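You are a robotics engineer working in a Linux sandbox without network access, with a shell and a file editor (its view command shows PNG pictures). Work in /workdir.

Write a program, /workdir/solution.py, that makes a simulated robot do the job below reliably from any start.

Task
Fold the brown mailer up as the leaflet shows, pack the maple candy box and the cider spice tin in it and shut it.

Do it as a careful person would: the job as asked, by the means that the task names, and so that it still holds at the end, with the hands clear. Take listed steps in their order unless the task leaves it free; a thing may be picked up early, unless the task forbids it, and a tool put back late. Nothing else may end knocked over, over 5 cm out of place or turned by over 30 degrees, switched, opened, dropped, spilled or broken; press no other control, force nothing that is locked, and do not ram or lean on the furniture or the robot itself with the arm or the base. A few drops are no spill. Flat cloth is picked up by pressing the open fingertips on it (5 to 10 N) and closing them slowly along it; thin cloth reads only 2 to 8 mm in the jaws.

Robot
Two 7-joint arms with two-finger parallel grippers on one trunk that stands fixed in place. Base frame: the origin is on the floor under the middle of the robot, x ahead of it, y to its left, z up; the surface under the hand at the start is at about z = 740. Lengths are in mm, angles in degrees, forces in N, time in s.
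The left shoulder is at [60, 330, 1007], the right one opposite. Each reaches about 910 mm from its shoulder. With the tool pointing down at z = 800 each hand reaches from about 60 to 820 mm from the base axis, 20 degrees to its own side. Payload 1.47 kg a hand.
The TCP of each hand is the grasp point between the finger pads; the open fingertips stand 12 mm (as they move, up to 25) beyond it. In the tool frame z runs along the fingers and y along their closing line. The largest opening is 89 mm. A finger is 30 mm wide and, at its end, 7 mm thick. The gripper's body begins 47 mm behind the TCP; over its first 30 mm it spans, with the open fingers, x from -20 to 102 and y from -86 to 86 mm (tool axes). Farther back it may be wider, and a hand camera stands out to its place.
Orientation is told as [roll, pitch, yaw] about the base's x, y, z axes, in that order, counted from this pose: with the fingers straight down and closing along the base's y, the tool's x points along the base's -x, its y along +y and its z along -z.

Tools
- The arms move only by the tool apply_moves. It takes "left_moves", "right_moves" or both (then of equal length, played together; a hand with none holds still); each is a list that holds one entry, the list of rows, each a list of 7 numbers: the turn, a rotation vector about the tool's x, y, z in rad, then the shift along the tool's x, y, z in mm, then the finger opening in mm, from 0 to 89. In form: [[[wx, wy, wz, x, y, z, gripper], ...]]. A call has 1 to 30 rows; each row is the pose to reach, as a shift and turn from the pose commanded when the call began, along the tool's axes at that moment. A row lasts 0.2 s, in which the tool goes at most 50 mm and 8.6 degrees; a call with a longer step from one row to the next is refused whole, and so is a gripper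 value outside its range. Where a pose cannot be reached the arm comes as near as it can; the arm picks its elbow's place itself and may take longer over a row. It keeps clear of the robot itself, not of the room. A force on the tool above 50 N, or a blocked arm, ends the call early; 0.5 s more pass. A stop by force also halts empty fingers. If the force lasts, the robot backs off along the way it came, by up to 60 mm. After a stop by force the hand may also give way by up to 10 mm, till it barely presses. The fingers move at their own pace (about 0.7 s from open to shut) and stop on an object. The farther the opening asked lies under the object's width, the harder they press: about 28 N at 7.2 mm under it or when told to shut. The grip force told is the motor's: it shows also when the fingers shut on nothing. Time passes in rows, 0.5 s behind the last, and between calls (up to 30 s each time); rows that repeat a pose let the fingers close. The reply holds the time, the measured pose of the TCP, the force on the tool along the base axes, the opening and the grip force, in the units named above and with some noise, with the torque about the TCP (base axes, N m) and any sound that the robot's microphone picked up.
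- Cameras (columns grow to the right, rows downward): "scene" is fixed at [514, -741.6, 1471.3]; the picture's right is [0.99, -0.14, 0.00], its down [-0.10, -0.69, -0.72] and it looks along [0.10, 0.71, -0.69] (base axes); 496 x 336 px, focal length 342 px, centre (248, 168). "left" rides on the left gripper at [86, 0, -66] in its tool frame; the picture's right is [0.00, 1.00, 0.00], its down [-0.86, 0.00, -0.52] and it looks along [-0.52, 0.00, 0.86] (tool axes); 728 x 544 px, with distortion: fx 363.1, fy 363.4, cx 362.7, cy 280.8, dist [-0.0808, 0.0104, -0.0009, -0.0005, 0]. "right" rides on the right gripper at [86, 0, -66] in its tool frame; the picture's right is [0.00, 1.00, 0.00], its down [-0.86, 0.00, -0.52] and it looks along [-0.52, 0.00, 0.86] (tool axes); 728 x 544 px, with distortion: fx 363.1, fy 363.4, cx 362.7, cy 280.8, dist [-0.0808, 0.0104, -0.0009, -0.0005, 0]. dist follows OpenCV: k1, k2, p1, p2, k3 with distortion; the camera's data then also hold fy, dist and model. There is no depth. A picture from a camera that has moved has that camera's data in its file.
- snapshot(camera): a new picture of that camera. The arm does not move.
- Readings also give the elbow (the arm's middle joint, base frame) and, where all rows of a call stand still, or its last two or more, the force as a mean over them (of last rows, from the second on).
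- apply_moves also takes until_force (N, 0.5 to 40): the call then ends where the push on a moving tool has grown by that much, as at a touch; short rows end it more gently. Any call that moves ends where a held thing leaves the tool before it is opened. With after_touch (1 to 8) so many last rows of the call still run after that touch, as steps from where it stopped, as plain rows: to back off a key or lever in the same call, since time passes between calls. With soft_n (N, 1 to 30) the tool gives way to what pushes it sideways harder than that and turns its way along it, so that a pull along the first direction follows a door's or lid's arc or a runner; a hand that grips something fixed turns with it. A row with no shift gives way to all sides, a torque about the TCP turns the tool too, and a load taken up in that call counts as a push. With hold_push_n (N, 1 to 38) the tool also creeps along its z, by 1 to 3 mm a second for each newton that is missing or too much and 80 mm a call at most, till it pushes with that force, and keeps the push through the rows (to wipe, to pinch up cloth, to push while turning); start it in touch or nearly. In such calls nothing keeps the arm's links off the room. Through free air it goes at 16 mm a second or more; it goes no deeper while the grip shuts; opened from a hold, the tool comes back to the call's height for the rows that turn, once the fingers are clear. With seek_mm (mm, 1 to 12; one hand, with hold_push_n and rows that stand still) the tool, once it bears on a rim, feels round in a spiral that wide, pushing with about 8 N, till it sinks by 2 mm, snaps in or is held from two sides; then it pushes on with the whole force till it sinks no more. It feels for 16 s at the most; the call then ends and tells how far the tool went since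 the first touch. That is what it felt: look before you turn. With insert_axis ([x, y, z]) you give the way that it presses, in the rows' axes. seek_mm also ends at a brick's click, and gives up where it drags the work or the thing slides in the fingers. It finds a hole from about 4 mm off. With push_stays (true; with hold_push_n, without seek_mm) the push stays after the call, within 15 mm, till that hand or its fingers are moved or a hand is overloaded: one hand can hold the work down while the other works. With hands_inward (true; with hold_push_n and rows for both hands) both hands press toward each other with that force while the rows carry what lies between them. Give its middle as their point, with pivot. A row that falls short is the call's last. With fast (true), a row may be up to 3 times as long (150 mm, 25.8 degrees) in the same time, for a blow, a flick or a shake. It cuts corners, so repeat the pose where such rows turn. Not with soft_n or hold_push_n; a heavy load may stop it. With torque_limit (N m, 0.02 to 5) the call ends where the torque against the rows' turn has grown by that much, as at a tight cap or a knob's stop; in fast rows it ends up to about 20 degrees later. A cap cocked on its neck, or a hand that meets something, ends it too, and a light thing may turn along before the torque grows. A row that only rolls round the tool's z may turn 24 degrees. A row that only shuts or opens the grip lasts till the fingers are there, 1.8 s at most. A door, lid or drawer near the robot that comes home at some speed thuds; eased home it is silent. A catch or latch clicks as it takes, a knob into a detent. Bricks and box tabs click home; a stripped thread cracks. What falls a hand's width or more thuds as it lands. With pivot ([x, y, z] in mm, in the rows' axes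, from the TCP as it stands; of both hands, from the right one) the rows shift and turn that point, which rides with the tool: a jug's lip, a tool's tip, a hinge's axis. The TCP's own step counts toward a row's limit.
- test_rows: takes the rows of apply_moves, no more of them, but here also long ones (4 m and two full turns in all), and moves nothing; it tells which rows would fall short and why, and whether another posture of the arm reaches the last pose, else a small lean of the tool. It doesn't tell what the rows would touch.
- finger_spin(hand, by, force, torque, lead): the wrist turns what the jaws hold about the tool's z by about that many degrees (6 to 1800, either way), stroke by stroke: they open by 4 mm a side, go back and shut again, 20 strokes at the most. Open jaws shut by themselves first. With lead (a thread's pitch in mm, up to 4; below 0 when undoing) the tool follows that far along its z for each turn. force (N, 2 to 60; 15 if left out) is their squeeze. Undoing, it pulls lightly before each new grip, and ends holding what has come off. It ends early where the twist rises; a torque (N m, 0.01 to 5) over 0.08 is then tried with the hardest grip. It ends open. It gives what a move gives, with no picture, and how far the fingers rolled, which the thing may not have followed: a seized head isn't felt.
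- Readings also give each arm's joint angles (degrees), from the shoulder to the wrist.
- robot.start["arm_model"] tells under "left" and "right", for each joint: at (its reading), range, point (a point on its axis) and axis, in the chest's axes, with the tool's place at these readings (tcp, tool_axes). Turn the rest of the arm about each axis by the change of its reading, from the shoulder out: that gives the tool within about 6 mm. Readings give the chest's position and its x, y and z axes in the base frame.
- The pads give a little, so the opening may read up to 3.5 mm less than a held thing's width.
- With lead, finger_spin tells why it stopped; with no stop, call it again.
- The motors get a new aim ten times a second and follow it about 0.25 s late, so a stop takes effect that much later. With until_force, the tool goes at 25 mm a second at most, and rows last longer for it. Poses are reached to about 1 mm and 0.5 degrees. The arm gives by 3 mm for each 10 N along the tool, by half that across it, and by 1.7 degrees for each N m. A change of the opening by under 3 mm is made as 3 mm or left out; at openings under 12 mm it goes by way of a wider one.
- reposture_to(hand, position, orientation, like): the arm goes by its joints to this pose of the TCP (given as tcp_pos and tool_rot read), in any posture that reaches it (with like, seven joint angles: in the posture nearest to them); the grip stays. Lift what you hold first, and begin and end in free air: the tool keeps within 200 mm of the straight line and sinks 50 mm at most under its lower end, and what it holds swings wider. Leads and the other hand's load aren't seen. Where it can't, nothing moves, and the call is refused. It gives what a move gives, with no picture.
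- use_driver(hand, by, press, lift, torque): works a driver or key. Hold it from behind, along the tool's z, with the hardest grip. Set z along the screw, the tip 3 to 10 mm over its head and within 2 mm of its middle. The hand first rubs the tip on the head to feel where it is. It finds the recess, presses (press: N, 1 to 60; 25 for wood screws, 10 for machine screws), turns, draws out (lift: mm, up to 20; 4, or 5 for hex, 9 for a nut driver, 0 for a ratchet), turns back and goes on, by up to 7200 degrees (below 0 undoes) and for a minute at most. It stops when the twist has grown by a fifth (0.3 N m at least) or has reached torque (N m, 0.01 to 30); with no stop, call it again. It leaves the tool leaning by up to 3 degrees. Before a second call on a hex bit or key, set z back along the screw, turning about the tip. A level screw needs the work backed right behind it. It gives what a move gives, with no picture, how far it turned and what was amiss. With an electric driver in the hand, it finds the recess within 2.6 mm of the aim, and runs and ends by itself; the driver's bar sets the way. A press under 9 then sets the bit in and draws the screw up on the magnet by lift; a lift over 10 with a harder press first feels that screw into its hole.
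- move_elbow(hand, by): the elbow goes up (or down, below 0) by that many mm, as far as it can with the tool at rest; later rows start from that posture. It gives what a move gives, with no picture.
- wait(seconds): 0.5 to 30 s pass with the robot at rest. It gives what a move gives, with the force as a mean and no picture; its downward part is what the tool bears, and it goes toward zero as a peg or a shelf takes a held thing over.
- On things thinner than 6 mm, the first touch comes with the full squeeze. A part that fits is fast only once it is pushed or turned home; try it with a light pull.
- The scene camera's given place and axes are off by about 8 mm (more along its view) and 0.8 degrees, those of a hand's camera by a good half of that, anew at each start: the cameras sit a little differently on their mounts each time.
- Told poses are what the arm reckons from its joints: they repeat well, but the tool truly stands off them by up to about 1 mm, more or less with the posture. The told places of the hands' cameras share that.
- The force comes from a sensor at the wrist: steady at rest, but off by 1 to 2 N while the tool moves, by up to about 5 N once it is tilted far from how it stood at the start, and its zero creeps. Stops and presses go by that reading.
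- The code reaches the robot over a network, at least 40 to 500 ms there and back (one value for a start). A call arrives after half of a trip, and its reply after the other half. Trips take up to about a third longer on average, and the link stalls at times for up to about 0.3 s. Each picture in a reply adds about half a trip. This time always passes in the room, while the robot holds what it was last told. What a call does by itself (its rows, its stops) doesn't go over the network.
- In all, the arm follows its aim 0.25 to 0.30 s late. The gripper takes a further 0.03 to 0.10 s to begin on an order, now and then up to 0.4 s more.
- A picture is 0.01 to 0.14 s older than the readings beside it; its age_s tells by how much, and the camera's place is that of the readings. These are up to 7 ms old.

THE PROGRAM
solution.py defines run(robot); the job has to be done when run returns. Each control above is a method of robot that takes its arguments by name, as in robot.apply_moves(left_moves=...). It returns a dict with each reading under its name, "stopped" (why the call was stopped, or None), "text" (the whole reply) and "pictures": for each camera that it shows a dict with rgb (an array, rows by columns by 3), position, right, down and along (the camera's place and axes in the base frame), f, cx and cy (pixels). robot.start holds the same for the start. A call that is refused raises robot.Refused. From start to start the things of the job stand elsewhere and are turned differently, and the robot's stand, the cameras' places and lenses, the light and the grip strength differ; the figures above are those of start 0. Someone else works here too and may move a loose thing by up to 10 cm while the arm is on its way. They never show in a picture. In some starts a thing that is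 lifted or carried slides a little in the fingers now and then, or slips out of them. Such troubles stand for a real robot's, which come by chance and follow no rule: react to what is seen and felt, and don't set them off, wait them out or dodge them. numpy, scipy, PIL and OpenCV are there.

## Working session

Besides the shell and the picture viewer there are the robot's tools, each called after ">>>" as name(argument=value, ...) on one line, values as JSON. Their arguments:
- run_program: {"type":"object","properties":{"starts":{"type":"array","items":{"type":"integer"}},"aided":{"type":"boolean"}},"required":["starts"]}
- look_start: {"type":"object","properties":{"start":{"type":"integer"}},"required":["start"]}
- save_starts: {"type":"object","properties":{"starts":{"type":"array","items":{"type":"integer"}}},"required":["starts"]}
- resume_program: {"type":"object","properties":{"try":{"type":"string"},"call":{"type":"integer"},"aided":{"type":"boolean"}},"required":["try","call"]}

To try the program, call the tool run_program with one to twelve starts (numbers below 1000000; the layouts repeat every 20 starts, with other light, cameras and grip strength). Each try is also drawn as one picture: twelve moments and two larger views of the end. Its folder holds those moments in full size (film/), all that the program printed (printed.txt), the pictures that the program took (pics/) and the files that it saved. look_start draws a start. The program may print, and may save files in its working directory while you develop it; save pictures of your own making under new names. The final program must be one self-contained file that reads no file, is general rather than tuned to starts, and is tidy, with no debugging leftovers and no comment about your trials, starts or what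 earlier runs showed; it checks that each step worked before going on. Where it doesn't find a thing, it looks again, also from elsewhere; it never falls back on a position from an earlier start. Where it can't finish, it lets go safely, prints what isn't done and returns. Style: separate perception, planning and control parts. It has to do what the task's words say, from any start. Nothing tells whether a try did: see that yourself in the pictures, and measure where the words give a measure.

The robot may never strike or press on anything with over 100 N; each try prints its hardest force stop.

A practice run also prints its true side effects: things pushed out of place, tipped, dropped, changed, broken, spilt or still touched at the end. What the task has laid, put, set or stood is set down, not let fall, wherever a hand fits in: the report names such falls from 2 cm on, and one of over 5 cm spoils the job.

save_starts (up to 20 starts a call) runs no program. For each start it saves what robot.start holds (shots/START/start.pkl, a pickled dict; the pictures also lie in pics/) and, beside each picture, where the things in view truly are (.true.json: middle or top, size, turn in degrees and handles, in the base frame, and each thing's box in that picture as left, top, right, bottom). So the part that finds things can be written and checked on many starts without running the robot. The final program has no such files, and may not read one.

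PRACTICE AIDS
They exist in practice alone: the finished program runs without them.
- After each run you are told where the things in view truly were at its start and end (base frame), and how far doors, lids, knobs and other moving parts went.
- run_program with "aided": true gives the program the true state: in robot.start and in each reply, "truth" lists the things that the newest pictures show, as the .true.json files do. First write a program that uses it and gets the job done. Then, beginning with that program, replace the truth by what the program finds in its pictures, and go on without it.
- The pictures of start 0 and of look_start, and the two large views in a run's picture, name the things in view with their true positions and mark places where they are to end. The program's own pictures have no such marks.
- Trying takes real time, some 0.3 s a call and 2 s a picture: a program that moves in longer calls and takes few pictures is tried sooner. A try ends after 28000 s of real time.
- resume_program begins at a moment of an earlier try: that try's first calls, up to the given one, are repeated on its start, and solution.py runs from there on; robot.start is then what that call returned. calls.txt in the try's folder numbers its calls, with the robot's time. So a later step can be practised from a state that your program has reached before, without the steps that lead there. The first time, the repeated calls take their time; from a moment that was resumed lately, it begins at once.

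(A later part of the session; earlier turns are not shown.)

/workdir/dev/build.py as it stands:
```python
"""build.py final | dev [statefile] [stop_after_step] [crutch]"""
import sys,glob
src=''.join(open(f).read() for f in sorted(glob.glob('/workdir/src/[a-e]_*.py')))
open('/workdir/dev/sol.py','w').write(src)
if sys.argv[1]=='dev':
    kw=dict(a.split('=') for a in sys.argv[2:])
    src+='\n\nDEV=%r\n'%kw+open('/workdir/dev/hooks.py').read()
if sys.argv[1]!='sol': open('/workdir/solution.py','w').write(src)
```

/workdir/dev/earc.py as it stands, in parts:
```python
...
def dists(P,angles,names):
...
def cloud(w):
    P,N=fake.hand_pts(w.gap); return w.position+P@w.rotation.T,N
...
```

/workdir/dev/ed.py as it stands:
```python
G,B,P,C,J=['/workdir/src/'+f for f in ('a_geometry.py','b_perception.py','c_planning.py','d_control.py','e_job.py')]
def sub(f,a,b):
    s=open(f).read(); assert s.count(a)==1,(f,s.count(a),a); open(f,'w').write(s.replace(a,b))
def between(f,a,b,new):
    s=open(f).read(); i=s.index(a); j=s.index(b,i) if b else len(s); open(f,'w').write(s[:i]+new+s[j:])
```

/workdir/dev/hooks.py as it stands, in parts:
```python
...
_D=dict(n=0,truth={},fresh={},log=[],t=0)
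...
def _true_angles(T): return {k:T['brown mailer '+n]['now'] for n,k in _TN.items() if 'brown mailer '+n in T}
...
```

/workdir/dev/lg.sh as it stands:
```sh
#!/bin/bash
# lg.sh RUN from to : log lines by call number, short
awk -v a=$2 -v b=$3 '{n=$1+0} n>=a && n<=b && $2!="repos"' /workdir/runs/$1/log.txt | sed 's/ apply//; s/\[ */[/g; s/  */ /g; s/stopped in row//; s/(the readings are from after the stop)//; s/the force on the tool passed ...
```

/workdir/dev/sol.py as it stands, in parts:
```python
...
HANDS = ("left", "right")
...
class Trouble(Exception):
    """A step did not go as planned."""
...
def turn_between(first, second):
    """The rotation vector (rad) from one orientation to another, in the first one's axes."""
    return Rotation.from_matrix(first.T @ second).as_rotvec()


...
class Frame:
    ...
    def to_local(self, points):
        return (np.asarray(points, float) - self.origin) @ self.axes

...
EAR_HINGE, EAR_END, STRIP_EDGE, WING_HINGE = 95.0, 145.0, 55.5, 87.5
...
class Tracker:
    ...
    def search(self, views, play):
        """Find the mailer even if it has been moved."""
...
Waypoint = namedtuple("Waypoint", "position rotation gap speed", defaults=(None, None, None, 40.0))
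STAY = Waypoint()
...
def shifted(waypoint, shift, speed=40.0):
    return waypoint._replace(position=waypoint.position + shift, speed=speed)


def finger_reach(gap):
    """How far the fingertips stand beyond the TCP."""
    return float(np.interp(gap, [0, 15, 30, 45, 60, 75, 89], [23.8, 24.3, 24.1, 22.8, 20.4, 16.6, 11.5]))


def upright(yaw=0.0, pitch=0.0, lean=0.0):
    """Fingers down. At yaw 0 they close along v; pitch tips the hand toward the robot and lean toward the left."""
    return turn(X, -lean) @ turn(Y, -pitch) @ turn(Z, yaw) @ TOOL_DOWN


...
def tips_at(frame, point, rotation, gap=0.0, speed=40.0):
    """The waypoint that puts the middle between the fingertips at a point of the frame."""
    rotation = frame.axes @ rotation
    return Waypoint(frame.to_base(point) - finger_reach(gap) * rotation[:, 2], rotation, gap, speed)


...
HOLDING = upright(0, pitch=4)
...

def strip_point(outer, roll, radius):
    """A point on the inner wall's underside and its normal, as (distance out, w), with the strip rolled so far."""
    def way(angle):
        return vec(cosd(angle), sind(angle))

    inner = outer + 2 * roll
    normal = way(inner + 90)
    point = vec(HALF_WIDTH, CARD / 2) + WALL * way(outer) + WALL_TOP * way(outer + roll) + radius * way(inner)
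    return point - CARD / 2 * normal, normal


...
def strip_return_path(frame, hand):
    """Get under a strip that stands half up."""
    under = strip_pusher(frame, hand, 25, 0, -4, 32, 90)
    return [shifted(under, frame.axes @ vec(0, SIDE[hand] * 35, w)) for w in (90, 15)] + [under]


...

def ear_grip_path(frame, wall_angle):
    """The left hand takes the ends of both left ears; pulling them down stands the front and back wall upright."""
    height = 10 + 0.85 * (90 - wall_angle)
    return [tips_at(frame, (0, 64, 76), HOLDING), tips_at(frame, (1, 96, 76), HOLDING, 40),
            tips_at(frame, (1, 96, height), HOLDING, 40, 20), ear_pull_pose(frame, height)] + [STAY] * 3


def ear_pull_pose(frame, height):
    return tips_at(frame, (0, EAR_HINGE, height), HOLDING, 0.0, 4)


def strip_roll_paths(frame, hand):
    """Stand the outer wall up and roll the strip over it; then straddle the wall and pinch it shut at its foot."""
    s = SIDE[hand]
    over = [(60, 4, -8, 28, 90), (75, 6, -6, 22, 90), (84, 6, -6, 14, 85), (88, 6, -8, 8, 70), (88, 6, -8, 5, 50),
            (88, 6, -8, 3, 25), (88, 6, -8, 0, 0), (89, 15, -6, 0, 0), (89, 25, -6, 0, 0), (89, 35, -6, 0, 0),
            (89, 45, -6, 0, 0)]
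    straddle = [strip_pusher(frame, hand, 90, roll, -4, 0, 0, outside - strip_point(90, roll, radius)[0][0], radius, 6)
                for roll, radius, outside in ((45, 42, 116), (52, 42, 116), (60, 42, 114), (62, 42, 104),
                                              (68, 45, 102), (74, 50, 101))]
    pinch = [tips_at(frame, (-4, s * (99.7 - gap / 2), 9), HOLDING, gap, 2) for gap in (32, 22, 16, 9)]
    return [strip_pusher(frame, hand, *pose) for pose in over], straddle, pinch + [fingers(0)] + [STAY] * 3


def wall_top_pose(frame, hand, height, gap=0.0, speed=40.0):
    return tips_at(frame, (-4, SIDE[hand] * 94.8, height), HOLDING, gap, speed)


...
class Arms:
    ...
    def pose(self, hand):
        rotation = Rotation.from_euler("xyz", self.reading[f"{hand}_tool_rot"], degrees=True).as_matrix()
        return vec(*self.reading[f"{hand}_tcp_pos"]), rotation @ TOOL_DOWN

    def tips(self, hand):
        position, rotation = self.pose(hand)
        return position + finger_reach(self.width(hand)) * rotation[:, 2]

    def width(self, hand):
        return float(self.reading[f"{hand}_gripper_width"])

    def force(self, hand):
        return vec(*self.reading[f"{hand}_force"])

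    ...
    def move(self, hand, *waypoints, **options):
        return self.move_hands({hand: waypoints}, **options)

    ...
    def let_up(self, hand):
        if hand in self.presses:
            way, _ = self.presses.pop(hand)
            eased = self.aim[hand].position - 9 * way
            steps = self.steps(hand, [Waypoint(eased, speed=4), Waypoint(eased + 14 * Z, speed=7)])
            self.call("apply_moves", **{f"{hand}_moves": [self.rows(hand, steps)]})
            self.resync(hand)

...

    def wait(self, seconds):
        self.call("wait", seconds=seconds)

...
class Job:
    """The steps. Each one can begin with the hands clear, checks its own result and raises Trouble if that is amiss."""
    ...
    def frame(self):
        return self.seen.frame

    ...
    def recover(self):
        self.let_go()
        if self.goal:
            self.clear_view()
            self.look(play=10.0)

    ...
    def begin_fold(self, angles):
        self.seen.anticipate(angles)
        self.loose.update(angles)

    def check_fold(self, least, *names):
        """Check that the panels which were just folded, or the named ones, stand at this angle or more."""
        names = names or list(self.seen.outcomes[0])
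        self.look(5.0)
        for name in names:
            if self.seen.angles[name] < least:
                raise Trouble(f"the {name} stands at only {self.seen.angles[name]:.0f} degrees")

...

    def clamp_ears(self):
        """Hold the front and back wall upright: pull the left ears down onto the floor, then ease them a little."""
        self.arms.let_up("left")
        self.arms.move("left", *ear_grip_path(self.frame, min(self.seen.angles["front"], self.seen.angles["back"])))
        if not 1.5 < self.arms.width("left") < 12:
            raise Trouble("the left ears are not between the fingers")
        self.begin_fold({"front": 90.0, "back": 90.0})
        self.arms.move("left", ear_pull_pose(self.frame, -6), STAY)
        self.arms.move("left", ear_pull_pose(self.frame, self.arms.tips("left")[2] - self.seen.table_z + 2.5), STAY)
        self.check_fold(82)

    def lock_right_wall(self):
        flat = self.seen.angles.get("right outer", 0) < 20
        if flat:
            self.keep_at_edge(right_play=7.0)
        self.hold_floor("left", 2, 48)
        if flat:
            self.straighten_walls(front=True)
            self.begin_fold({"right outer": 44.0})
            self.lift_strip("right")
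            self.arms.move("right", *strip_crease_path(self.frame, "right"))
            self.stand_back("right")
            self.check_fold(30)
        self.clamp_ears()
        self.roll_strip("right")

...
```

```bash
cd /workdir/dev; sed -n '/def hand_pts/,/^class/p' fake.py | head -30; cat > /tmp/rc.py <<'E'
import sys; sys.path.insert(0,'/workdir/dev')
from earc import *
np.set_printoptions(precision=0,suppress=True)
A={'back':92.5,'front':92,'lid':1}
def interp(path,n=3):
    out=[];last=None
    for w in path:
        if w.position is None: continue
        if last is not None:
            tw=turn_between(last.rotation,w.rotation)
            for s in np.arange(1,n+1)/n: out.append(Waypoint(last.position+s*(w.position-last.position),last.rotation@Rotation.from_rotvec(s*tw).as_matrix(),last.gap+s*(w.gap-last.gap)))
        last=w
    return out
for hand in HANDS:
  over,st,pinch=strip_roll_paths(F,hand)
  print(hand)
  for w in interp(strip_return_path(F,hand)+over+st+pinch+[wall_top_pose(F,hand,75,26),wall_top_pose(F,hand,62)],2):
    P,N=cloud(w); d=dists(P,A,[hand+' wing','lid','front'])
    if min(v for v,i in d.values())<14: print('  ',w.position+finger_reach(w.gap)*w.rotation[:,2],round(w.gap),' '.join(f"{n[:7]}:{v:.0f}{N[i][:4]}{P[i]}" for n,(v,i) in d.items() if v<14))
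E
python3 /tmp/rc.py
```

```text
def hand_pts(g):
    g=int(round(g/4)*4)
    if g in _c: return _c[g]
    L=reach_of(g); parts={}
    for s in (-1,1):
        m=V(1,s,1)
        parts['pad%d'%s]=boxpts((-15,15),(g/2,g/2+7),(L-41,L),5)*m
        parts['bar%d'%s]=boxpts((-9,9),(g/2+7,g/2+12),(L-41,L-6),5)*m
        parts['knuckle%d'%s]=np.vstack([boxpts((-16,16),(g/2+4,g/2+18),(L-52,L-41)),boxpts((-12,12),(g/2+10,g/2+26),(L-60,L-48)),boxpts((-12,12),(g/2+18,g/2+34),(L-68,L-55)),boxpts((-8,8),(g/2+20,g/2+40),(L-90,L-66))])*m
    parts['body']=np.vstack([boxpts((-21,21),(-40,40),(-80,-48)),boxpts((-30,30),(-42,42),(-150,-80))]); parts['box']=boxpts((-57,-30),(-20,20),(-130,-88))
    parts['cam']=boxpts((68,104),(-16,16),(-92,-56)); parts['stalk']=np.linspace((86,0,-80),(35,0,-150),10)
    a=np.linspace(0,2*np.pi,24); parts['wrist']=np.array([(42*np.cos(t),42*np.sin(t),z) for t in a for z in range(-290,-149,14)])
    N=np.concatenate([[k]*len(v) for k,v in parts.items()]); _c[g]=(np.vstack(list(parts.values())),N); return _c[g]
class Fake:
left
   [-4. 87. 68.] 65 lid:13box[ 45.  67. 179.]
   [-4. 85. 63.] 65 lid:8box[ 45.  65. 173.] left wi:11box[ 45.  75. 173.]
   [-4. 84. 57.] 65 lid:2box[ 45.  64. 168.] left wi:7box[ 45.  84. 168.]
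   [-4. 84. 51.] 62 lid:-1box[ 45.  64. 163.] left wi:2box[ 45.  84. 163.]
   [-4. 84. 45.] 59 lid:-1box[ 45.  64. 158.] left wi:1box[ 45.  94. 158.]
   [-4. 82. 44.] 54 lid:-1box[ 45.  62. 157.] left wi:-0box[ 45.  92. 157.]
   [-4. 80. 43.] 48 lid:-1box[ 45.  60. 157.] left wi:-1box[ 45.  90. 157.]
   [-4. 80. 38.] 45 lid:-1box[ 45.  60. 152.] left wi:-1box[ 45.  90. 152.]
   [-4. 81. 33.] 43 lid:-1box[ 45.  61. 148.] left wi:-1box[ 45.  91. 148.]
   [-4. 81. 27.] 40 lid:-0box[ 45.  61. 142.] left wi:-0box[ 45.  91. 142.]
   [-4. 82. 21.] 37 lid:0box[ 45.  62. 136.] left wi:0box[ 45.  92. 136.]
   [-4. 83. 15.] 35 lid:1box[ 45.  63. 130.] left wi:1box[ 45.  93. 130.]
   [-4. 84.  9.] 32 lid:1box[ 45.  64. 125.] left wi:1box[ 45.  94. 125.]
   [-4. 86.  9.] 27 lid:1box[ 45.  66. 125.] left wi:1box[ 45.  96. 125.]
   [-4. 89.  9.] 22 lid:1box[ 45.  69. 125.] left wi:1box[ 45.  89. 125.]
   [-4. 90.  9.] 19 lid:1box[ 45.  70. 125.] left wi:1box[ 45.  90. 125.]
   [-4. 92.  9.] 16 lid:1box[ 45.  72. 125.] left wi:1box[ 45.  92. 125.]
   [-4. 93.  9.] 12 lid:1box[ 45.  73. 125.] left wi:1box[ 45.  93. 125.]
   [-4. 95.  9.] 9 lid:1box[ 45.  75. 125.] left wi:1box[ 45.  95. 125.]
   [-4. 95. 42.] 18 lid:-1box[ 45.  75. 158.] left wi:1box[ 45.  85. 158.]
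   [-4. 95. 62.] 0 lid:12box[ 45.  75. 178.] left wi:13box[ 45.  75. 178.]
right
   [ -4. -87.  68.] 65 lid:13box[ 45. -97. 179.]
   [ -4. -85.  63.] 65 lid:8box[ 45. -95. 173.] right w:11box[ 45. -75. 173.]
   [ -4. -84.  57.] 65 lid:2box[ 45. -84. 168.] right w:7box[ 45. -84. 168.]
   [ -4. -84.  51.] 62 lid:-1box[ 45. -84. 163.] right w:2box[ 45. -84. 163.]
   [ -4. -84.  45.] 59 lid:-1box[ 45. -84. 158.] right w:1box[ 45. -94. 158.]
   [ -4. -82.  44.] 54 lid:-1box[ 45. -82. 157.] right w:-0box[ 45. -92. 157.]
   [ -4. -80.  43.] 48 lid:-1box[ 45. -80. 157.] right w:-1box[ 45. -90. 157.]
   [ -4. -80.  38.] 45 lid:-1box[ 45. -80. 152.] right w:-1box[  45. -100.  152.]
   [ -4. -81.  33.] 43 lid:-1box[ 45. -81. 148.] right w:-1box[  45. -101.  148.]
   [ -4. -81.  27.] 40 lid:-0box[ 45. -81. 142.] right w:-0box[  45. -101.  142.]
   [ -4. -82.  21.] 37 lid:0box[ 45. -82. 136.] right w:0box[  45. -102.  136.]
   [ -4. -83.  15.] 35 lid:1box[ 45. -83. 130.] right w:1box[  45. -103.  130.]
   [ -4. -84.   9.] 32 lid:1box[ 45. -84. 125.] right w:1box[  45. -104.  125.]
   [ -4. -86.   9.] 27 lid:1box[ 45. -86. 125.] right w:1box[  45. -106.  125.]
   [ -4. -89.   9.] 22 lid:1box[ 45. -79. 125.] right w:1box[  45. -109.  125.]
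   [ -4. -90.   9.] 19 lid:1box[ 45. -80. 125.] right w:1box[  45. -110.  125.]
   [ -4. -92.   9.] 16 lid:1box[ 45. -82. 125.] right w:1box[  45. -112.  125.]
   [ -4. -93.   9.] 12 lid:1box[ 45. -83. 125.] right w:1box[  45. -113.  125.]
   [ -4. -95.   9.] 9 lid:1box[ 45. -85. 125.] right w:1box[  45. -115.  125.]
   [ -4. -95.  42.] 18 lid:-1box[ 45. -85. 158.] right w:1box[ 45. -85. 158.]
   [ -4. -95.  62.] 0 lid:12box[ 45. -95. 178.] right w:13box[ 45. -75. 178.]
```

>>> resume_program(try="042_start19", call=121, aided=true)

```text
start 19: the program ran to its end; ended at 284 s after 3 calls; force stops 0; side effects: gift box left front ear is still touched; gift box left back ear is still touched; gift box right inner is still touched; picture: runs/046_start19/film.png
truly, at the start (base frame, mm): brown mailer middle [547.0, -119.0, 741.0], turned -103.0 degrees; maple candy box middle [527.0, 227.0, 748.0], turned 145.0 degrees; brown mailer inside top [551.0, -120.0, 743.0], turned -103.0 degrees; cider spice tin middle [549.0, -376.0, 748.0], turned -167.0 degrees; brown mailer left front ear middle [493.0, 15.0, 741.0], turned to -0.0 degrees (shut 90.0, open 0.0); brown mailer left inner wall middle [589.0, 70.0, 741.0], turned to 0.0 degrees (shut 90.0, open 0.0); brown mailer left wall top middle [582.0, 38.0, 741.0], turned to 0.0 degrees (shut 90.0, open 0.0); brown mailer left outer wall middle [575.0, 6.0, 741.0], turned to -0.0 degrees (shut 90.0, open 0.0); brown mailer front wall middle [466.0, -101.0, 741.0], turned to 0.0 degrees (shut 90.0, open 0.0); brown mailer right front ear middle [441.0, -217.0, 741.0], turned to -0.0 degrees (shut 90.0, open 0.0); brown mailer left back ear middle [653.0, -21.0, 741.0], turned to 0.0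 degrees (shut 90.0, open 0.0); brown mailer right outer wall middle [519.0, -244.0, 741.0], turned to -0.0 degrees (shut 90.0, open 0.0); brown mailer right wall top middle [512.0, -276.0, 741.0], turned to 0.0 degrees (shut 90.0, open 0.0); brown mailer right inner wall middle [505.0, -307.0, 741.0], turned to 0.0 degrees (shut 90.0, open 0.0); brown mailer back wall middle [629.0, -137.0, 741.0], turned to -0.0 degrees (shut 90.0, open 0.0); brown mailer right back ear middle [602.0, -253.0, 741.0], turned to 0.0 degrees (shut 90.0, open 0.0)
truly, at the end (base frame, mm): brown mailer middle [420.0, -11.0, 742.0], turned -93.0 degrees; maple candy box middle [527.0, 227.0, 748.0], turned 145.0 degrees; brown mailer inside top [424.0, -11.0, 743.0], turned -93.0 degrees; cider spice tin middle [549.0, -376.0, 748.0], turned -167.0 degrees; brown mailer left front ear middle [394.0, 85.0, 770.0], turned to 91.1 degrees (shut 90.0, open 0.0); brown mailer right inner wall middle [417.0, -77.0, 818.0], turned to 13.1 degrees (shut 90.0, open 0.0); brown mailer left back ear middle [463.0, 82.0, 775.0], turned to 91.1 degrees (shut 90.0, open 0.0); brown mailer left outer wall middle [426.0, 117.0, 742.0], turned to 0.7 degrees (shut 90.0, open 0.0); brown mailer right wall top middle [416.0, -106.0, 803.0], turned to 49.8 degrees (shut 90.0, open 0.0); brown mailer left wall top middle [428.0, 150.0, 743.0], turned to 0.3 degrees (shut 90.0, open 0.0); brown mailer right outer wall middle [415.0, -109.0, 771.0], turned to 90.7 degrees (shut 90.0, open 0.0); brown mailer right front ear middle [385.0, -101.0, 770.0], turned to 97.6 degrees (shut 90.0, open 0.0); brown mailer right back ear middle [454.0, -105.0, 775.0], turned to 94.7 degrees (shut 90.0, open 0.0); brown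 mailer right lid wing middle [496.0, -123.0, 850.0], turned to 6.2 degrees (shut 90.0, open 0.0); brown mailer left inner wall middle [429.0, 182.0, 743.0], turned to 0.1 degrees (shut 90.0, open 0.0); brown mailer front wall middle [366.0, -8.0, 771.0], turned to 88.8 degrees (shut 90.0, open 0.0)
truly, parts that move: brown mailer left front ear turns from 90 (shut) to 0 (open) degrees: -0 at the start, -0 to 91.1 on the way, 91.1 at the end; brown mailer left inner wall turns from 90 (shut) to 0 (open) degrees: 0 at the start, 0 to 0.1 on the way, 0.1 at the end; brown mailer left wall top turns from 90 (shut) to 0 (open) degrees: 0 at the start, 0 to 0.3 on the way, 0.3 at the end; brown mailer left outer wall turns from 90 (shut) to 0 (open) degrees: -0 at the start, -0 to 0.7 on the way, 0.7 at the end; brown mailer front wall turns from 90 (shut) to 0 (open) degrees: 0 at the start, 0 to 92.5 on the way, 88.8 at the end; brown mailer right front ear turns from 90 (shut) to 0 (open) degrees: -0 at the start, -0 to 97.6 on the way, 97.6 at the end; brown mailer left back ear turns from 90 (shut) to 0 (open) degrees: 0 at the start, 0 to 91.2 on the way, 91.1 at the end; brown mailer right outer wall turns from 90 (shut) to 0 (open) degrees: -0 at the start, -0 to 90.7 on the way, 90.7 at the end
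frame [420.  -10.9  -2.9] FW88.8 LFE91.1 LBE91.1 RFE97.6 RBE94.7 RO90.7 RT49.8 RI13.2 RW6.2
left [-1.1 94.2  7.6] 3.3 [-0.2  1.8  0.7]
right [ -7.7 -63.4  84.6] 0.0 [ 0.5 -1.5  0.8]
END 3 0
```

```bash
cd /workdir
for r in runs/04[013]_start*; do awk '/== 6/{f=1} /== 7/{f=0} f' $r/log.txt | python3 -c "
import sys,re
L=[l for l in sys.stdin if ' apply' in l or ' wait' in l]
k=[i for i,l in enumerate(L) if re.search(r'l\[.*w[23]\.\d',l) and 'apply' in l][0]
o=''
for l in L[k:k+5]:
    t=re.search(r'([lr])\[([^\]]*)\] F\[([^\]]*)\]',l); a=dict(re.findall(r'([A-Z]+)(-?\d+)',l))
    o+=f\"| {t[1]}w{t[2].split()[2]} F{t[3].split()[2]} {a.get('FW','')}/{a.get('BW','')}\"+(f\" RW{a.get('RW',0)} RT{a.get('RT')}\" if t[1]=='r' else '')
print('$r'[5:],o)"; done
```

```text
040_start1 | lw23.2 F0.4 78/74| lw7.6 F26. 93/90| lw9.8 F0.2 92/91| rw83.4 F1.8 / RW0 RT54| rw19.9 F1.8 91/ RW0 RT99
040_start3 | lw22.1 F0.5 77/74| lw5.7 F24.7 93/92| lw7.8 F0.1 92/92| rw82.9 F1.1 / RW-2 RT50| rw20.2 F1.1 91/ RW-2 RT98
040_start4 | lw23.5 F-0.2 79/74| lw7.2 F23.6 93/91| lw9.3 F-0.4 92/92| rw83.2 F1.3 / RW-2 RT51| rw20.5 F1.7 91/ RW-2 RT98
040_start5 | lw22.9 F0. 78/75| lw7.6 F24.5 93/91| lw10.2 F0. 92/92| rw85.2 F1.3 / RW-1 RT50| rw21.6 F2.2 91/ RW-1 RT98
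041_start10 | lw24.2 F-0.4 78/72| lw9. F26.7 93/88| lw10.8 F-0.2 92/89| rw83.8 F1.5 / RW0 RT52| rw20.5 F1.4 91/ RW0 RT98
041_start11 | lw23.4 F0.7 79/74| lw8.2 F29.5 93/90| lw10.4 F0. 92/91| rw85.2 F1.2 / RW0 RT52| rw22.4 F3.4 91/ RW0 RT99
041_start12 | lw22.5 F1. 79/74| lw6.5 F26.2 93/91| lw8.8 F0.9 92/92| rw84. F1.3 / RW-1 RT51| rw20.7 F2.1 91/ RW-1 RT98
041_start13 | lw21.9 F0. 78/75| lw7.4 F25.6 93/91| lw9.7 F0. 92/92| rw84.3 F1.6 / RW-2 RT51| rw21.4 F2.4 91/ RW-2 RT98
041_start6 | lw23.2 F0.2 78/74| lw9. F26.8 93/88| lw11.4 F0. 92/88| rw84.4 F1.2 / RW0 RT51| rw21.4 F2.3 91/ RW0 RT98
041_start8 | lw22.9 F-0.3 78/74| lw5.3 F22.2 93/92| lw7.8 F-0.9 92/92| rw84.8 F1.6 / RW-2 RT49| rw21.5 F2.1 91/ RW-2 RT98
043_start19 | lw22.1 F0.4 77/74| lw6.6 F23.3 93/91| lw9. F0.2 92/92| rw84.8 F1. / RW-2 RT52| rw21.7 F2. 91/ RW-2 RT98
```

```bash
cd /workdir; grep -B4 -A1 "== 6" runs/043_start19/log.txt | cut -c1-80; cat > /tmp/x1.py <<'E'
def clamp(self):
    A=self.arms; A.let_up('left')
    A.move("left", *ear_grip_path(self.frame, min(self.seen.angles["front"], self.seen.angles["back"])))
    w0=self.frame.to_local(A.aim['left'].position)[2]-23.7
    print('est',self.seen.angles['front'],self.seen.angles['back'],w0)
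    for d in (0,4,7,9,11):
        A.move('left',ear_pull_pose(self.frame,w0-d),STAY,STAY); ta=_true_angles(_D['truth'])
        print(d,round(A.tips('left')[2]-740,1),A.force('left'),ta['front'],ta['back'])
    self.begin_fold({"front": 88.0, "back": 86.0}); self.check_fold(80); print(self.seen.angles['front'],self.seen.angles['back'])
Job.clamp_ears=clamp
E
python3 dev/build.py dev quiet=1 tries=1 state=/workdir/runs/043_start19/states.pkl step=6 last=10 pre=/tmp/x1.py
```

```text
95 apply r[  -2.5 -180.5   47.5] F[ 0.1  0.  -0.3] w0.0  FW65 BW66 LID1 LFE93 LB
96 apply r[  -1.7 -180.4  129.9] F[ 0.3  0.  -0.3] w0.0  FW65 BW66 LID1 LFE93 LB
97 repos r[ -10.  -154.8  200.1] F[ 0.3 -0.1 -0.4] w0.0  FW65 BW66 LID1 LFE93 LB
  99 fit q0.75 ev132 [417.6 -12.3  -3. ] e[-1.5 -0.4  0.4] RFE97/97 RBE88/88
== 6 lock the right wall
100 repos r[  19.7 -175.6  254.6] F[ 0.2  0.  -0.4] w0.0  FW65 BW66 LID1 LFE93 L
```

>>> resume_program(try="043_start19", call=97, aided=true)

```text
start 19: the program ran to its end; ended at 277 s after 25 calls; force stops 0; side effects: none; picture: runs/047_start19/film.png
truly, at the start (base frame, mm): brown mailer middle [547.0, -119.0, 741.0], turned -103.0 degrees; maple candy box middle [527.0, 227.0, 748.0], turned 145.0 degrees; brown mailer inside top [551.0, -120.0, 743.0], turned -103.0 degrees; cider spice tin middle [549.0, -376.0, 748.0], turned -167.0 degrees; brown mailer left front ear middle [493.0, 15.0, 741.0], turned to -0.0 degrees (shut 90.0, open 0.0); brown mailer left inner wall middle [589.0, 70.0, 741.0], turned to 0.0 degrees (shut 90.0, open 0.0); brown mailer left wall top middle [582.0, 38.0, 741.0], turned to 0.0 degrees (shut 90.0, open 0.0); brown mailer left outer wall middle [575.0, 6.0, 741.0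], turned to -0.0 degrees (shut 90.0, open 0.0); brown mailer front wall middle [466.0, -101.0, 741.0], turned to 0.0 degrees (shut 90.0, open 0.0); brown mailer right front ear middle [441.0, -217.0, 741.0], turned to -0.0 degrees (shut 90.0, open 0.0); brown mailer left back ear middle [653.0, -21.0, 741.0], turned to 0.0 degrees (shut 90.0, open 0.0); brown mailer right outer wall middle [519.0, -244.0, 741.0], turned to -0.0 degrees (shut 90.0, open 0.0); brown mailer right wall top middle [512.0, -276.0, 741.0], turned to 0.0 degrees (shut 90.0, open 0.0); brown mailer right inner wall middle [505.0, -307.0, 741.0], turned to 0.0 degrees (shut 90.0, open 0.0); brown mailer back wall middle [629.0, -137.0, 741.0], turned to -0.0 degrees (shut 90.0, open 0.0); brown mailer right back ear middle [602.0, -253.0, 741.0], turned to 0.0 degrees (shut 90.0, open 0.0)
truly, at the end (base frame, mm): brown mailer middle [418.0, -12.0, 741.0], turned -93.0 degrees; maple candy box middle [527.0, 227.0, 748.0], turned 145.0 degrees; brown mailer inside top [422.0, -12.0, 743.0], turned -93.0 degrees; cider spice tin middle [549.0, -376.0, 748.0], turned -167.0 degrees; brown mailer left lid wing middle [507.0, 91.0, 850.0], turned to 0.0 degrees (shut 90.0, open 0.0); brown mailer left front ear middle [387.0, 84.0, 774.0], turned to 90.8 degrees (shut 90.0, open 0.0); brown mailer left back ear middle [462.0, 81.0, 775.0], turned to 88.9 degrees (shut 90.0, open 0.0); brown mailer lid middle [501.0, -17.0, 849.0], turned to 1.1 degrees (shut 90.0, open 0.0); brown mailer tuck flap middle [520.0, -18.0, 925.0], turned to 1.0 degrees (shut 90.0, open 0.0); brown mailer left outer wall middle [426.0, 116.0, 742.0], turned to 0.0 degrees (shut 90.0, open 0.0); brown mailer right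 lid wing middle [495.0, -125.0, 850.0], turned to 0.0 degrees (shut 90.0, open 0.0); brown mailer right inner wall middle [409.0, -177.0, 808.0], turned to 1.4 degrees (shut 90.0, open 0.0); brown mailer left wall top middle [428.0, 148.0, 742.0], turned to -0.0 degrees (shut 90.0, open 0.0); brown mailer front wall middle [358.0, -9.0, 770.0], turned to 76.9 degrees (shut 90.0, open 0.0); brown mailer back wall middle [480.0, -16.0, 770.0], turned to 74.6 degrees (shut 90.0, open 0.0); brown mailer left inner wall middle [429.0, 181.0, 742.0], turned to 0.0 degrees (shut 90.0, open 0.0)
truly, parts that move: brown mailer left front ear turns from 90 (shut) to 0 (open) degrees: -0 at the start, -0 to 158.1 on the way, 90.8 at the end; brown mailer left inner wall turns from 90 (shut) to 0 (open) degrees: 0 at the start, 0 to 0 on the way, 0 at the end; brown mailer left wall top turns from 90 (shut) to 0 (open) degrees: 0 at the start, 0 to 0 on the way, -0 at the end; brown mailer left outer wall turns from 90 (shut) to 0 (open) degrees: -0 at the start, -0 to -0 on the way, 0 at the end; brown mailer front wall turns from 90 (shut) to 0 (open) degrees: 0 at the start, -1.1 to 130 on the way, 76.9 at the end; brown mailer right front ear turns from 90 (shut) to 0 (open) degrees: -0 at the start, -0 to 165.6 on the way, 97.2 at the end; brown mailer left back ear turns from 90 (shut) to 0 (open) degrees: 0 at the start, 0 to 150.6 on the way, 88.9 at the end; brown mailer right outer wall turns from 90 (shut) to 0 (open) degrees: -0 at the start, -0 to 59.1 on the way, 44.2 at the end
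est 77.39428424775542 75.5256413403086 22.345229256921517
0 22.4 [-0.1  0.5  0.3] 76.6 74.2
4 22.1 [-0.9  1.1  5.3] 76.6 74.2
7 22.0 [-3.4  1.8 11.7] 76.7 74.3
9 21.8 [-5.5  1.8 15.5] 77.0 74.4
11 19.8 [-5.1  1.9 15.7] 79.3 76.0
Trying to lock the right wall: the front stands at only 80 degrees.
FAILED at 6 lock the right wall 122
```

```bash
cd /workdir; cat > /tmp/e1.py <<'E'
import sys; sys.path.insert(0,'/workdir/dev')
from ed import *
between(J,"    def clamp_ears","    def lock_right_wall",'''    def clamp_ears(self):
        """Hold the front and back wall by the left ears, just short of upright so that the side strip passes."""
        arms = self.arms
        lower, higher = sorted(self.seen.angles[wall] for wall in ("front", "back"))
        arms.let_up("left")
        arms.move("left", *ear_grip_path(self.frame, lower))
        if not 1.5 < arms.width("left") < 12:
            raise Trouble("the left ears are not between the fingers")
        self.begin_fold({"front": 90.0, "back": 87.0})
        arms.draw_down("left", max(90.3 - higher, 86.5 - lower) * EAR_DROP)
        self.check_fold(82)

''')
between(P,"def ear_grip_path","def strip_roll_paths",'''def ear_grip_path(frame, wall_angle):
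    """The left hand takes the ends of both left ears; pulling them down stands the front and back wall upright."""
    height = 10 + EAR_DROP * (90 - wall_angle)
    return [tips_at(frame, (0, 64, 76), HOLDING), tips_at(frame, (1, 96, 76), HOLDING, 40),
            tips_at(frame, (1, 96, height), HOLDING, 40, 20),
            tips_at(frame, (0, EAR_HINGE, height), HOLDING, 0.0, 4)] + [STAY] * 3


''')
sub(P,"def strip_point(","EAR_DROP = 0.88  # How far the end of a folded ear sinks for each degree that its wall rises.\n\n\ndef strip_point(")
sub(P,"----\n\nEAR_DROP","----\n\nEAR_DROP")
sub(C,"    def wait(self, seconds):",'''    def draw_down(self, hand, distance):
        """Lower a hand that far against a drag, making up for the arm's give, and leave it there without a push."""
        goal = self.pose(hand)[0][2] - distance
        for _ in range(3):
            left_to_go = self.pose(hand)[0][2] - goal
            if left_to_go > 0.5:
                self.move(hand, shifted(self.aim[hand], -left_to_go * Z, 3), STAY)
        self.move(hand, shifted(self.aim[hand], (self.pose(hand)[0] - self.aim[hand].position)[2] * Z, 4), STAY)

    def wait(self, seconds):''')
E
python3 /tmp/e1.py; python3 dev/build.py dev quiet=1 tries=1 state=/workdir/runs/043_start19/states.pkl step=6 last=11
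```

```text
(no output)
```

>>> resume_program(try="043_start19", call=97, aided=true)

```text
start 19: the program ran to its end; ended at 496 s after 129 calls; force stops 0; side effects: none; picture: runs/048_start19/film.png
truly, at the start (base frame, mm): brown mailer middle [547.0, -119.0, 741.0], turned -103.0 degrees; maple candy box middle [527.0, 227.0, 748.0], turned 145.0 degrees; brown mailer inside top [551.0, -120.0, 743.0], turned -103.0 degrees; cider spice tin middle [549.0, -376.0, 748.0], turned -167.0 degrees; brown mailer left front ear middle [493.0, 15.0, 741.0], turned to -0.0 degrees (shut 90.0, open 0.0); brown mailer left inner wall middle [589.0, 70.0, 741.0], turned to 0.0 degrees (shut 90.0, open 0.0); brown mailer left wall top middle [582.0, 38.0, 741.0], turned to 0.0 degrees (shut 90.0, open 0.0); brown mailer left outer wall middle [575.0, 6.0, 741.0], turned to -0.0 degrees (shut 90.0, open 0.0); brown mailer front wall middle [466.0, -101.0, 741.0], turned to 0.0 degrees (shut 90.0, open 0.0); brown mailer right front ear middle [441.0, -217.0, 741.0], turned to -0.0 degrees (shut 90.0, open 0.0); brown mailer left back ear middle [653.0, -21.0, 741.0], turned to 0.0 degrees (shut 90.0, open 0.0); brown mailer right outer wall middle [519.0, -244.0, 741.0], turned to -0.0 degrees (shut 90.0, open 0.0); brown mailer right wall top middle [512.0, -276.0, 741.0], turned to 0.0 degrees (shut 90.0, open 0.0); brown mailer right inner wall middle [505.0, -307.0, 741.0], turned to 0.0 degrees (shut 90.0, open 0.0); brown mailer back wall middle [629.0, -137.0, 741.0], turned to -0.0 degrees (shut 90.0, open 0.0); brown mailer right back ear middle [602.0, -253.0, 741.0], turned to 0.0 degrees (shut 90.0, open 0.0)
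truly, at the end (base frame, mm): brown mailer middle [472.0, -20.0, 741.0], turned -90.0 degrees; maple candy box middle [527.0, 227.0, 748.0], turned 145.0 degrees; brown mailer inside top [476.0, -20.0, 743.0], turned -90.0 degrees; cider spice tin middle [549.0, -376.0, 748.0], turned -167.0 degrees; brown mailer left lid wing middle [556.0, 65.0, 848.0], turned to 97.7 degrees (shut 90.0, open 0.0); brown mailer right lid wing middle [556.0, -104.0, 848.0], turned to 97.1 degrees (shut 90.0, open 0.0); brown mailer left wall top middle [471.0, 76.0, 801.0], turned to 86.9 degrees (shut 90.0, open 0.0); brown mailer right wall top middle [472.0, -115.0, 801.0], turned to 90.5 degrees (shut 90.0, open 0.0); brown mailer left outer wall middle [471.0, 79.0, 771.0], turned to 89.5 degrees (shut 90.0, open 0.0); brown mailer right outer wall middle [472.0, -118.0, 771.0], turned to 89.5 degrees (shut 90.0, open 0.0); brown mailer left inner wall middle [471.0, 72.0, 772.0], turned to 92.4 degrees (shut 90.0, open 0.0); brown mailer right inner wall middle [472.0, -111.0, 771.0], turned to 88.8 degrees (shut 90.0, open 0.0); brown mailer right front ear middle [442.0, -115.0, 769.0], turned to 89.5 degrees (shut 90.0, open 0.0); brown mailer left back ear middle [501.0, 76.0, 769.0], turned to 89.5 degrees (shut 90.0, open 0.0); brown mailer tuck flap middle [607.0, -19.0, 886.0], turned to 63.7 degrees (shut 90.0, open 0.0); brown mailer lid middle [568.0, -19.0, 831.0], turned to -55.5 degrees (shut 90.0, open 0.0)
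truly, parts that move: brown mailer left front ear turns from 90 (shut) to 0 (open) degrees: -0 at the start, -0 to 93.1 on the way, 89.5 at the end; brown mailer left inner wall turns from 90 (shut) to 0 (open) degrees: 0 at the start, 0 to 98.6 on the way, 92.4 at the end; brown mailer left wall top turns from 90 (shut) to 0 (open) degrees: 0 at the start, 0 to 98.2 on the way, 86.9 at the end; brown mailer left outer wall turns from 90 (shut) to 0 (open) degrees: -0 at the start, -0 to 89.7 on the way, 89.5 at the end; brown mailer front wall turns from 90 (shut) to 0 (open) degrees: 0 at the start, 0 to 92.2 on the way, 90.5 at the end; brown mailer right front ear turns from 90 (shut) to 0 (open) degrees: -0 at the start, -0 to 97.2 on the way, 89.5 at the end; brown mailer left back ear turns from 90 (shut) to 0 (open) degrees: 0 at the start, 0 to 92.1 on the way, 89.5 at the end; brown mailer right outer wall turns from 90 (shut) to 0 (open) degrees: -0 at the start, -0 to 90.4 on the way, 89.5 at the end
END 228 496.2
```

```bash
cd /workdir; dev/lg.sh 048_start19 114 165 140 | grep -v "^[0-9]* wait"
```

```text
114 l[-0.3 51.7 10.5] F[-0.3 0.3 0.3] w0.0 FW77 BW74 LID1 LFE93 LBE89 RFE97 RBE88
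115 l[0.7 94.3 22.9] F[0.1 -0.1 0.5] w3.0 FW76 BW74 LID1 LFE90 LBE90 RT1 RI1
116 l[1.4 92.7 19.6] F[-4.8 2.4 15.3] w3.3 FW80 BW77 LID1 LFE92 LBE92 RT1 RI1
117 l[1.8 93.5 8.8] F[-2.8 2.2 10.4] w3.3 FW92 BW89 LID1 LFE91 LBE91 RI1
118 l[0. 94.2 8.9] F[0.2 0.2 0.7] w3.3 FW92 BW89 LID1 LFE90 LBE90 RI1
 120 fit q0.87 ev181 [415.6 -11.3 -3.2] e[-1.3 0.6 -0.1] FW91/92 LFE93/90 BW90/89
122 r[-5.8 -63.2 83.9] F[0.2 -1.6 1. ] w0.0 LID1 LFE91 LBE91 RFE97 RBE90 RO90 RT50 RI13
123 r[-4.1 -81.7 20.6] F[0.1 1. 1.4] w37.7 FW91 LFE90 LBE90 RFE95 RBE90 RO90 RT98 RI46
125 r[-4. -95.4 8.7] F[0.1 0.1 -0.5] w25.9 LFE90 LBE90 RFE90 RBE90 RO90 RT79 RI100
126 r[-4. -94.8 64. ] F[-1. -0.7 3.8] w0.0 ['heard: click, click'] LFE90 LBE90 RFE90 RBE90 RO90 RT80 RI99
127 r[-3.9 -94.6 63. ] F[0.2 1.2 20.2] w0.0 LFE90 LBE90 RFE90 RBE90 RO90 RT91 RI90
128 r[-5.7 -96. 72.5] F[0.4 -0.1 -0.5] w0.0 LFE90 LBE90 RFE90 RBE90 RO90 RT91 RI88
129 r[-5.4 -96. 129.9] F[0.2 -0.3 -0.7] w0.0 FW91 BW88 LID1 LFE90 LBE90 RT91
130 l[2.6 94.4 8.7] F[0.2 -0.1 0.4] w15.9 FW91 BW88 LID1 LFE90 LBE89 RT91
131 l[2. 94.8 129.6] F[0.1 0.3 0.1] w15.9 LID1 LFE90 LBE89 RFE90 RBE90 RO90 RT91 RI88
133 l[-10.5 155.5 199.8] F[0. 0.1 0. ] w0.0 FW91 BW88 LID1 LFE90 RFE90 RBE90 RO90 RT91 RI88
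 136 fit q0.88 ev419 [416.2 -12.3 -3.2] e[-0.8 -0.2 -0.2]
137 l[-9.6 155. 199.6] F[-0.2 0.4 -0.3] w0.0 LID1 LFE90 LBE89 RFE90 RBE90 RO90 RT91 RI88
138 r[-10. -155.9 199.4] F[0.3 0.1 -0.4] w0.0 LID1 LFE90 LBE89 RFE90 RBE90 RO90 RT91 RI88
 140 fit q0.89 ev400 [416.2 -12.3 -3.2] e[-0.9 -0.2 -0.2]
141 r[-3.5 -95.4 29.7] F[0.1 -0.1 -0.4] w9.6 FW91 BW88 LID1 LFE90 RFE90 RBE90 RO90 RT91 RI89
142 r[5.9 -95.5 109.3] F[0.4 0. -0.7] w29.6 FW91 BW88 LID1 LBE89 RFE90 RBE90 RO90 RT90 RI89
143 l[-9.8 154.8 199.8] F[0. 0.3 0.2] w0.0 FW91 BW88 LID1 LFE90 RFE90 RBE90 RO90 RT90 RI89
144 r[-3.8 -95. 130.3] F[0.4 0.1 -0.4] w29.6 FW91 BW88 LID1 LFE90 RFE90 RBE90 RO90 RT90 RI89
146 r[-9.8 -154.6 199.4] F[0.2 0. -0.3] w0.0 LID1 LFE90 LBE89 RFE90 RBE90 RO90 RT90 RI89
 148 fit q0.88 ev426 [418.1 -13.3 1.3] e[-1.1 -0.3 0.3]
149 l[-9.8 154.4 199.9] F[0.1 0.1 0.3] w0.0 LID1 LFE90 LBE89 RFE90 RBE90 RO90 RT90 RI89
150 r[-10.4 -155.1 200.2] F[0.3 0.1 -0.3] w0.0 LID1 LFE90 LBE89 RFE90 RBE90 RO90 RT90 RI89
151 r[-0.4 -48. 70.3] F[0.1 -0.1 -0.3] w0.0 FW91 BW88 LID1 LFE90 RFE90 RBE90 RO90 RT90 RI89
152 r[-0.4 -48.4 9.1] F[0. 0. -0.2] w0.0 FW91 BW88 LID1 LFE90 LBE89 RFE90 RBE90 RO90 RT90 RI89
153 r[0.4 -48.9 4.4] F[0. -1. 3.7] w0.0 FW91 BW88 LID1 LFE90 LBE89 RFE90 RBE90 RO90 RT90 RI89
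154 r[0.3 -48.9 4.1] F[0.6 -0.4 23.7] w0.0 FW91 BW88 LID1 LFE90 LBE89 RFE90 RBE90 RO90 RT90 RI89
 156 fit q0.81 ev-66 [417.9 -11.5 1.2] e[-1. 1.2 -0.1]
158 l[-7.6 111.4 101.8] F[0.7 0.6 0.5] w0.0 FW91 BW88 LFE90 LO87 LT5 LI4 RFE90 RBE89 RO89 RT90 RI89
159 l[-4. 81.8 21.2] F[-0.5 -0.9 1.3] w37.4 FW91 BW88 LFE89 LBE89 LO89 LT98 LI48 RFE90 RBE90 RO90 RT90 RI89
161 l[-4.3 94.8 8.8] F[0.4 0.4 -0.1] w26.3 ['heard: click, click'] FW91 BW89 LFE90 LBE90 LO90 LT81 LI99 RFE90 RBE90 RO90 RT90 RI89
162 l[-3. 95.1 63.9] F[-0.9 1.1 3.6] w0.0 FW91 LFE90 LBE90 LO90 LT81 LI99 RFE90 RBE90 RO90 RT90 RI89
163 l[-3.2 94.6 63. ] F[0.9 0.1 20.4] w0.0 FW91 LFE90 LBE90 LO90 LT86 LI93 RFE90 RBE90 RO90 RT90 RI89
164 l[-4.9 95.7 72.7] F[0.1 0. 0.1] w0.0 FW91 BW89 LFE90 LO90 LT86 LI93 RFE90 RBE90 RO90 RT90 RI89
165 l[-5.1 95.8 129.9] F[0.1 0.3 0.5] w0.0 FW91 BW89 LID1 LT86 RFE90 RBE90 RO90 RT90 RI89
```

```bash
cd /workdir; cat > /tmp/e1.py <<'E'
import sys; sys.path.insert(0,'/workdir/dev')
from ed import *
sub(C,"""        for _ in range(3):
            left_to_go = self.pose(hand)[0][2] - goal
            if left_to_go > 0.5:
                self.move(hand, shifted(self.aim[hand], -left_to_go * Z, 3), STAY)
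""","""        for _ in range(7):
            left_to_go = self.pose(hand)[0][2] - goal
            if left_to_go > 0.8:
                self.move(hand, shifted(self.aim[hand], -0.65 * left_to_go * Z, 3), STAY)
""")
E
python3 /tmp/e1.py; cat > /tmp/x2.py <<'E'
A=job.arms; A.presses={}
A.aim={h:Waypoint(*A.pose(h),0.0) for h in HANDS}
job.seen.angles.update({'right outer':44.,'front':91.,'back':91.}); job.loose|={'right outer'}
cr=['right outer','right top','right inner']
job.seen.outcomes=[dict(zip(cr,a)) for a in ((52, 45, 50), (52, 40, 75), (80, 70, 30), (45, 20, 15), (44,0,0))]
job.recover()
E
python3 dev/build.py dev tries=2 state=/workdir/runs/043_start19/states.pkl step=6 last=7 pre=/tmp/x2.py
```

```text
(no output)
```

>>> resume_program(try="042_start19", call=127, aided=true)

```text
start 19: the program ran to its end; ended at 448 s after 68 calls; force stops 0; side effects: none; picture: runs/049_start19/film.png
truly, at the start (base frame, mm): brown mailer middle [547.0, -119.0, 741.0], turned -103.0 degrees; maple candy box middle [527.0, 227.0, 748.0], turned 145.0 degrees; brown mailer inside top [551.0, -120.0, 743.0], turned -103.0 degrees; cider spice tin middle [549.0, -376.0, 748.0], turned -167.0 degrees; brown mailer left front ear middle [493.0, 15.0, 741.0], turned to -0.0 degrees (shut 90.0, open 0.0); brown mailer left inner wall middle [589.0, 70.0, 741.0], turned to 0.0 degrees (shut 90.0, open 0.0); brown mailer left wall top middle [582.0, 38.0, 741.0], turned to 0.0 degrees (shut 90.0, open 0.0); brown mailer left outer wall middle [575.0, 6.0, 741.0], turned to -0.0 degrees (shut 90.0, open 0.0); brown mailer front wall middle [466.0, -101.0, 741.0], turned to 0.0 degrees (shut 90.0, open 0.0); brown mailer right front ear middle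 [441.0, -217.0, 741.0], turned to -0.0 degrees (shut 90.0, open 0.0); brown mailer left back ear middle [653.0, -21.0, 741.0], turned to 0.0 degrees (shut 90.0, open 0.0); brown mailer right outer wall middle [519.0, -244.0, 741.0], turned to -0.0 degrees (shut 90.0, open 0.0); brown mailer right wall top middle [512.0, -276.0, 741.0], turned to 0.0 degrees (shut 90.0, open 0.0); brown mailer right inner wall middle [505.0, -307.0, 741.0], turned to 0.0 degrees (shut 90.0, open 0.0); brown mailer back wall middle [629.0, -137.0, 741.0], turned to -0.0 degrees (shut 90.0, open 0.0); brown mailer right back ear middle [602.0, -253.0, 741.0], turned to 0.0 degrees (shut 90.0, open 0.0)
truly, at the end (base frame, mm): brown mailer middle [415.0, -12.0, 741.0], turned -93.0 degrees; maple candy box middle [527.0, 227.0, 748.0], turned 145.0 degrees; brown mailer inside top [419.0, -13.0, 743.0], turned -93.0 degrees; cider spice tin middle [549.0, -376.0, 748.0], turned -167.0 degrees; brown mailer right inner wall middle [410.0, -124.0, 805.0], turned to 69.7 degrees (shut 90.0, open 0.0); brown mailer left lid wing middle [505.0, 92.0, 849.0], turned to 0.0 degrees (shut 90.0, open 0.0); brown mailer right lid wing middle [492.0, -125.0, 850.0], turned to 6.2 degrees (shut 90.0, open 0.0); brown mailer right wall top middle [408.0, -150.0, 789.0], turned to 35.5 degrees (shut 90.0, open 0.0); brown mailer right front ear middle [374.0, -106.0, 774.0], turned to 89.4 degrees (shut 90.0, open 0.0); brown mailer left back ear middle [459.0, 81.0, 775.0], turned to 88.3 degrees (shut 90.0, open 0.0); brown mailer left front ear middle [383.0, 84.0, 774.0], turned to 89.9 degrees (shut 90.0, open 0.0); brown mailer right back ear middle [449.0, -111.0, 775.0], turned to 86.3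 degrees (shut 90.0, open 0.0); brown mailer right outer wall middle [409.0, -130.0, 764.0], turned to 48.5 degrees (shut 90.0, open 0.0); brown mailer lid middle [500.0, -17.0, 849.0], turned to -0.9 degrees (shut 90.0, open 0.0); brown mailer tuck flap middle [521.0, -18.0, 924.0], turned to 1.0 degrees (shut 90.0, open 0.0); brown mailer left outer wall middle [422.0, 115.0, 742.0], turned to 0.4 degrees (shut 90.0, open 0.0)
truly, parts that move: brown mailer left front ear turns from 90 (shut) to 0 (open) degrees: -0 at the start, -0 to 91.5 on the way, 89.9 at the end; brown mailer left inner wall turns from 90 (shut) to 0 (open) degrees: 0 at the start, 0 to 0.1 on the way, 0.1 at the end; brown mailer left wall top turns from 90 (shut) to 0 (open) degrees: 0 at the start, 0 to 0.3 on the way, 0.2 at the end; brown mailer left outer wall turns from 90 (shut) to 0 (open) degrees: -0 at the start, -0 to 0.7 on the way, 0.4 at the end; brown mailer front wall turns from 90 (shut) to 0 (open) degrees: 0 at the start, 0 to 89.5 on the way, 77.5 at the end; brown mailer right front ear turns from 90 (shut) to 0 (open) degrees: -0 at the start, -0 to 97.5 on the way, 89.4 at the end; brown mailer left back ear turns from 90 (shut) to 0 (open) degrees: 0 at the start, 0 to 91.6 on the way, 88.3 at the end; brown mailer right outer wall turns from 90 (shut) to 0 (open) degrees: -0 at the start, -0 to 89.8 on the way, 48.5 at the end
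  107 fit q0.89 ev353 [418.  -12.   -3.3] e[-1.1  0.1 -0.3] BW75 FW78 RBE90/87 RFE95/90 RO50/51 LBE90/88 LFE90/90 RT40/35 RI64/68
6 lock the right wall @107 t315
  115 fit q0.85 ev163 [418.  -12.4  -3.2] e[-1.6 -0.5 -0.1] RBE91/87 RFE95/90
  124 fit q0.86 ev124 [416.1 -12.3  -3.4] e[-0.9 -0.  -0.6] BW84/84 FW88/89
Trying to lock the right wall: the tabs did not click home.
  140 fit q0.89 ev381 [416.1 -12.8  -3.2] e[-1.   0.3 -0.2] BW75 FW78 RBE88/85 RFE95/89 RO46/48 LBE89/88 LFE90/90 RT43/36 RI63/69
  148 fit q0.84 ev156 [415.9 -12.9  -3.1] e[-1.   0.1 -0.1] RBE89/85 RFE95/89
  156 fit q0.88 ev123 [414.2 -11.9  -3.1] e[-1.3  0.  -0.2] BW85/85 FW88/89
Trying to lock the right wall: the tabs did not click home.
FAILED at 6 lock the right wall 164
```

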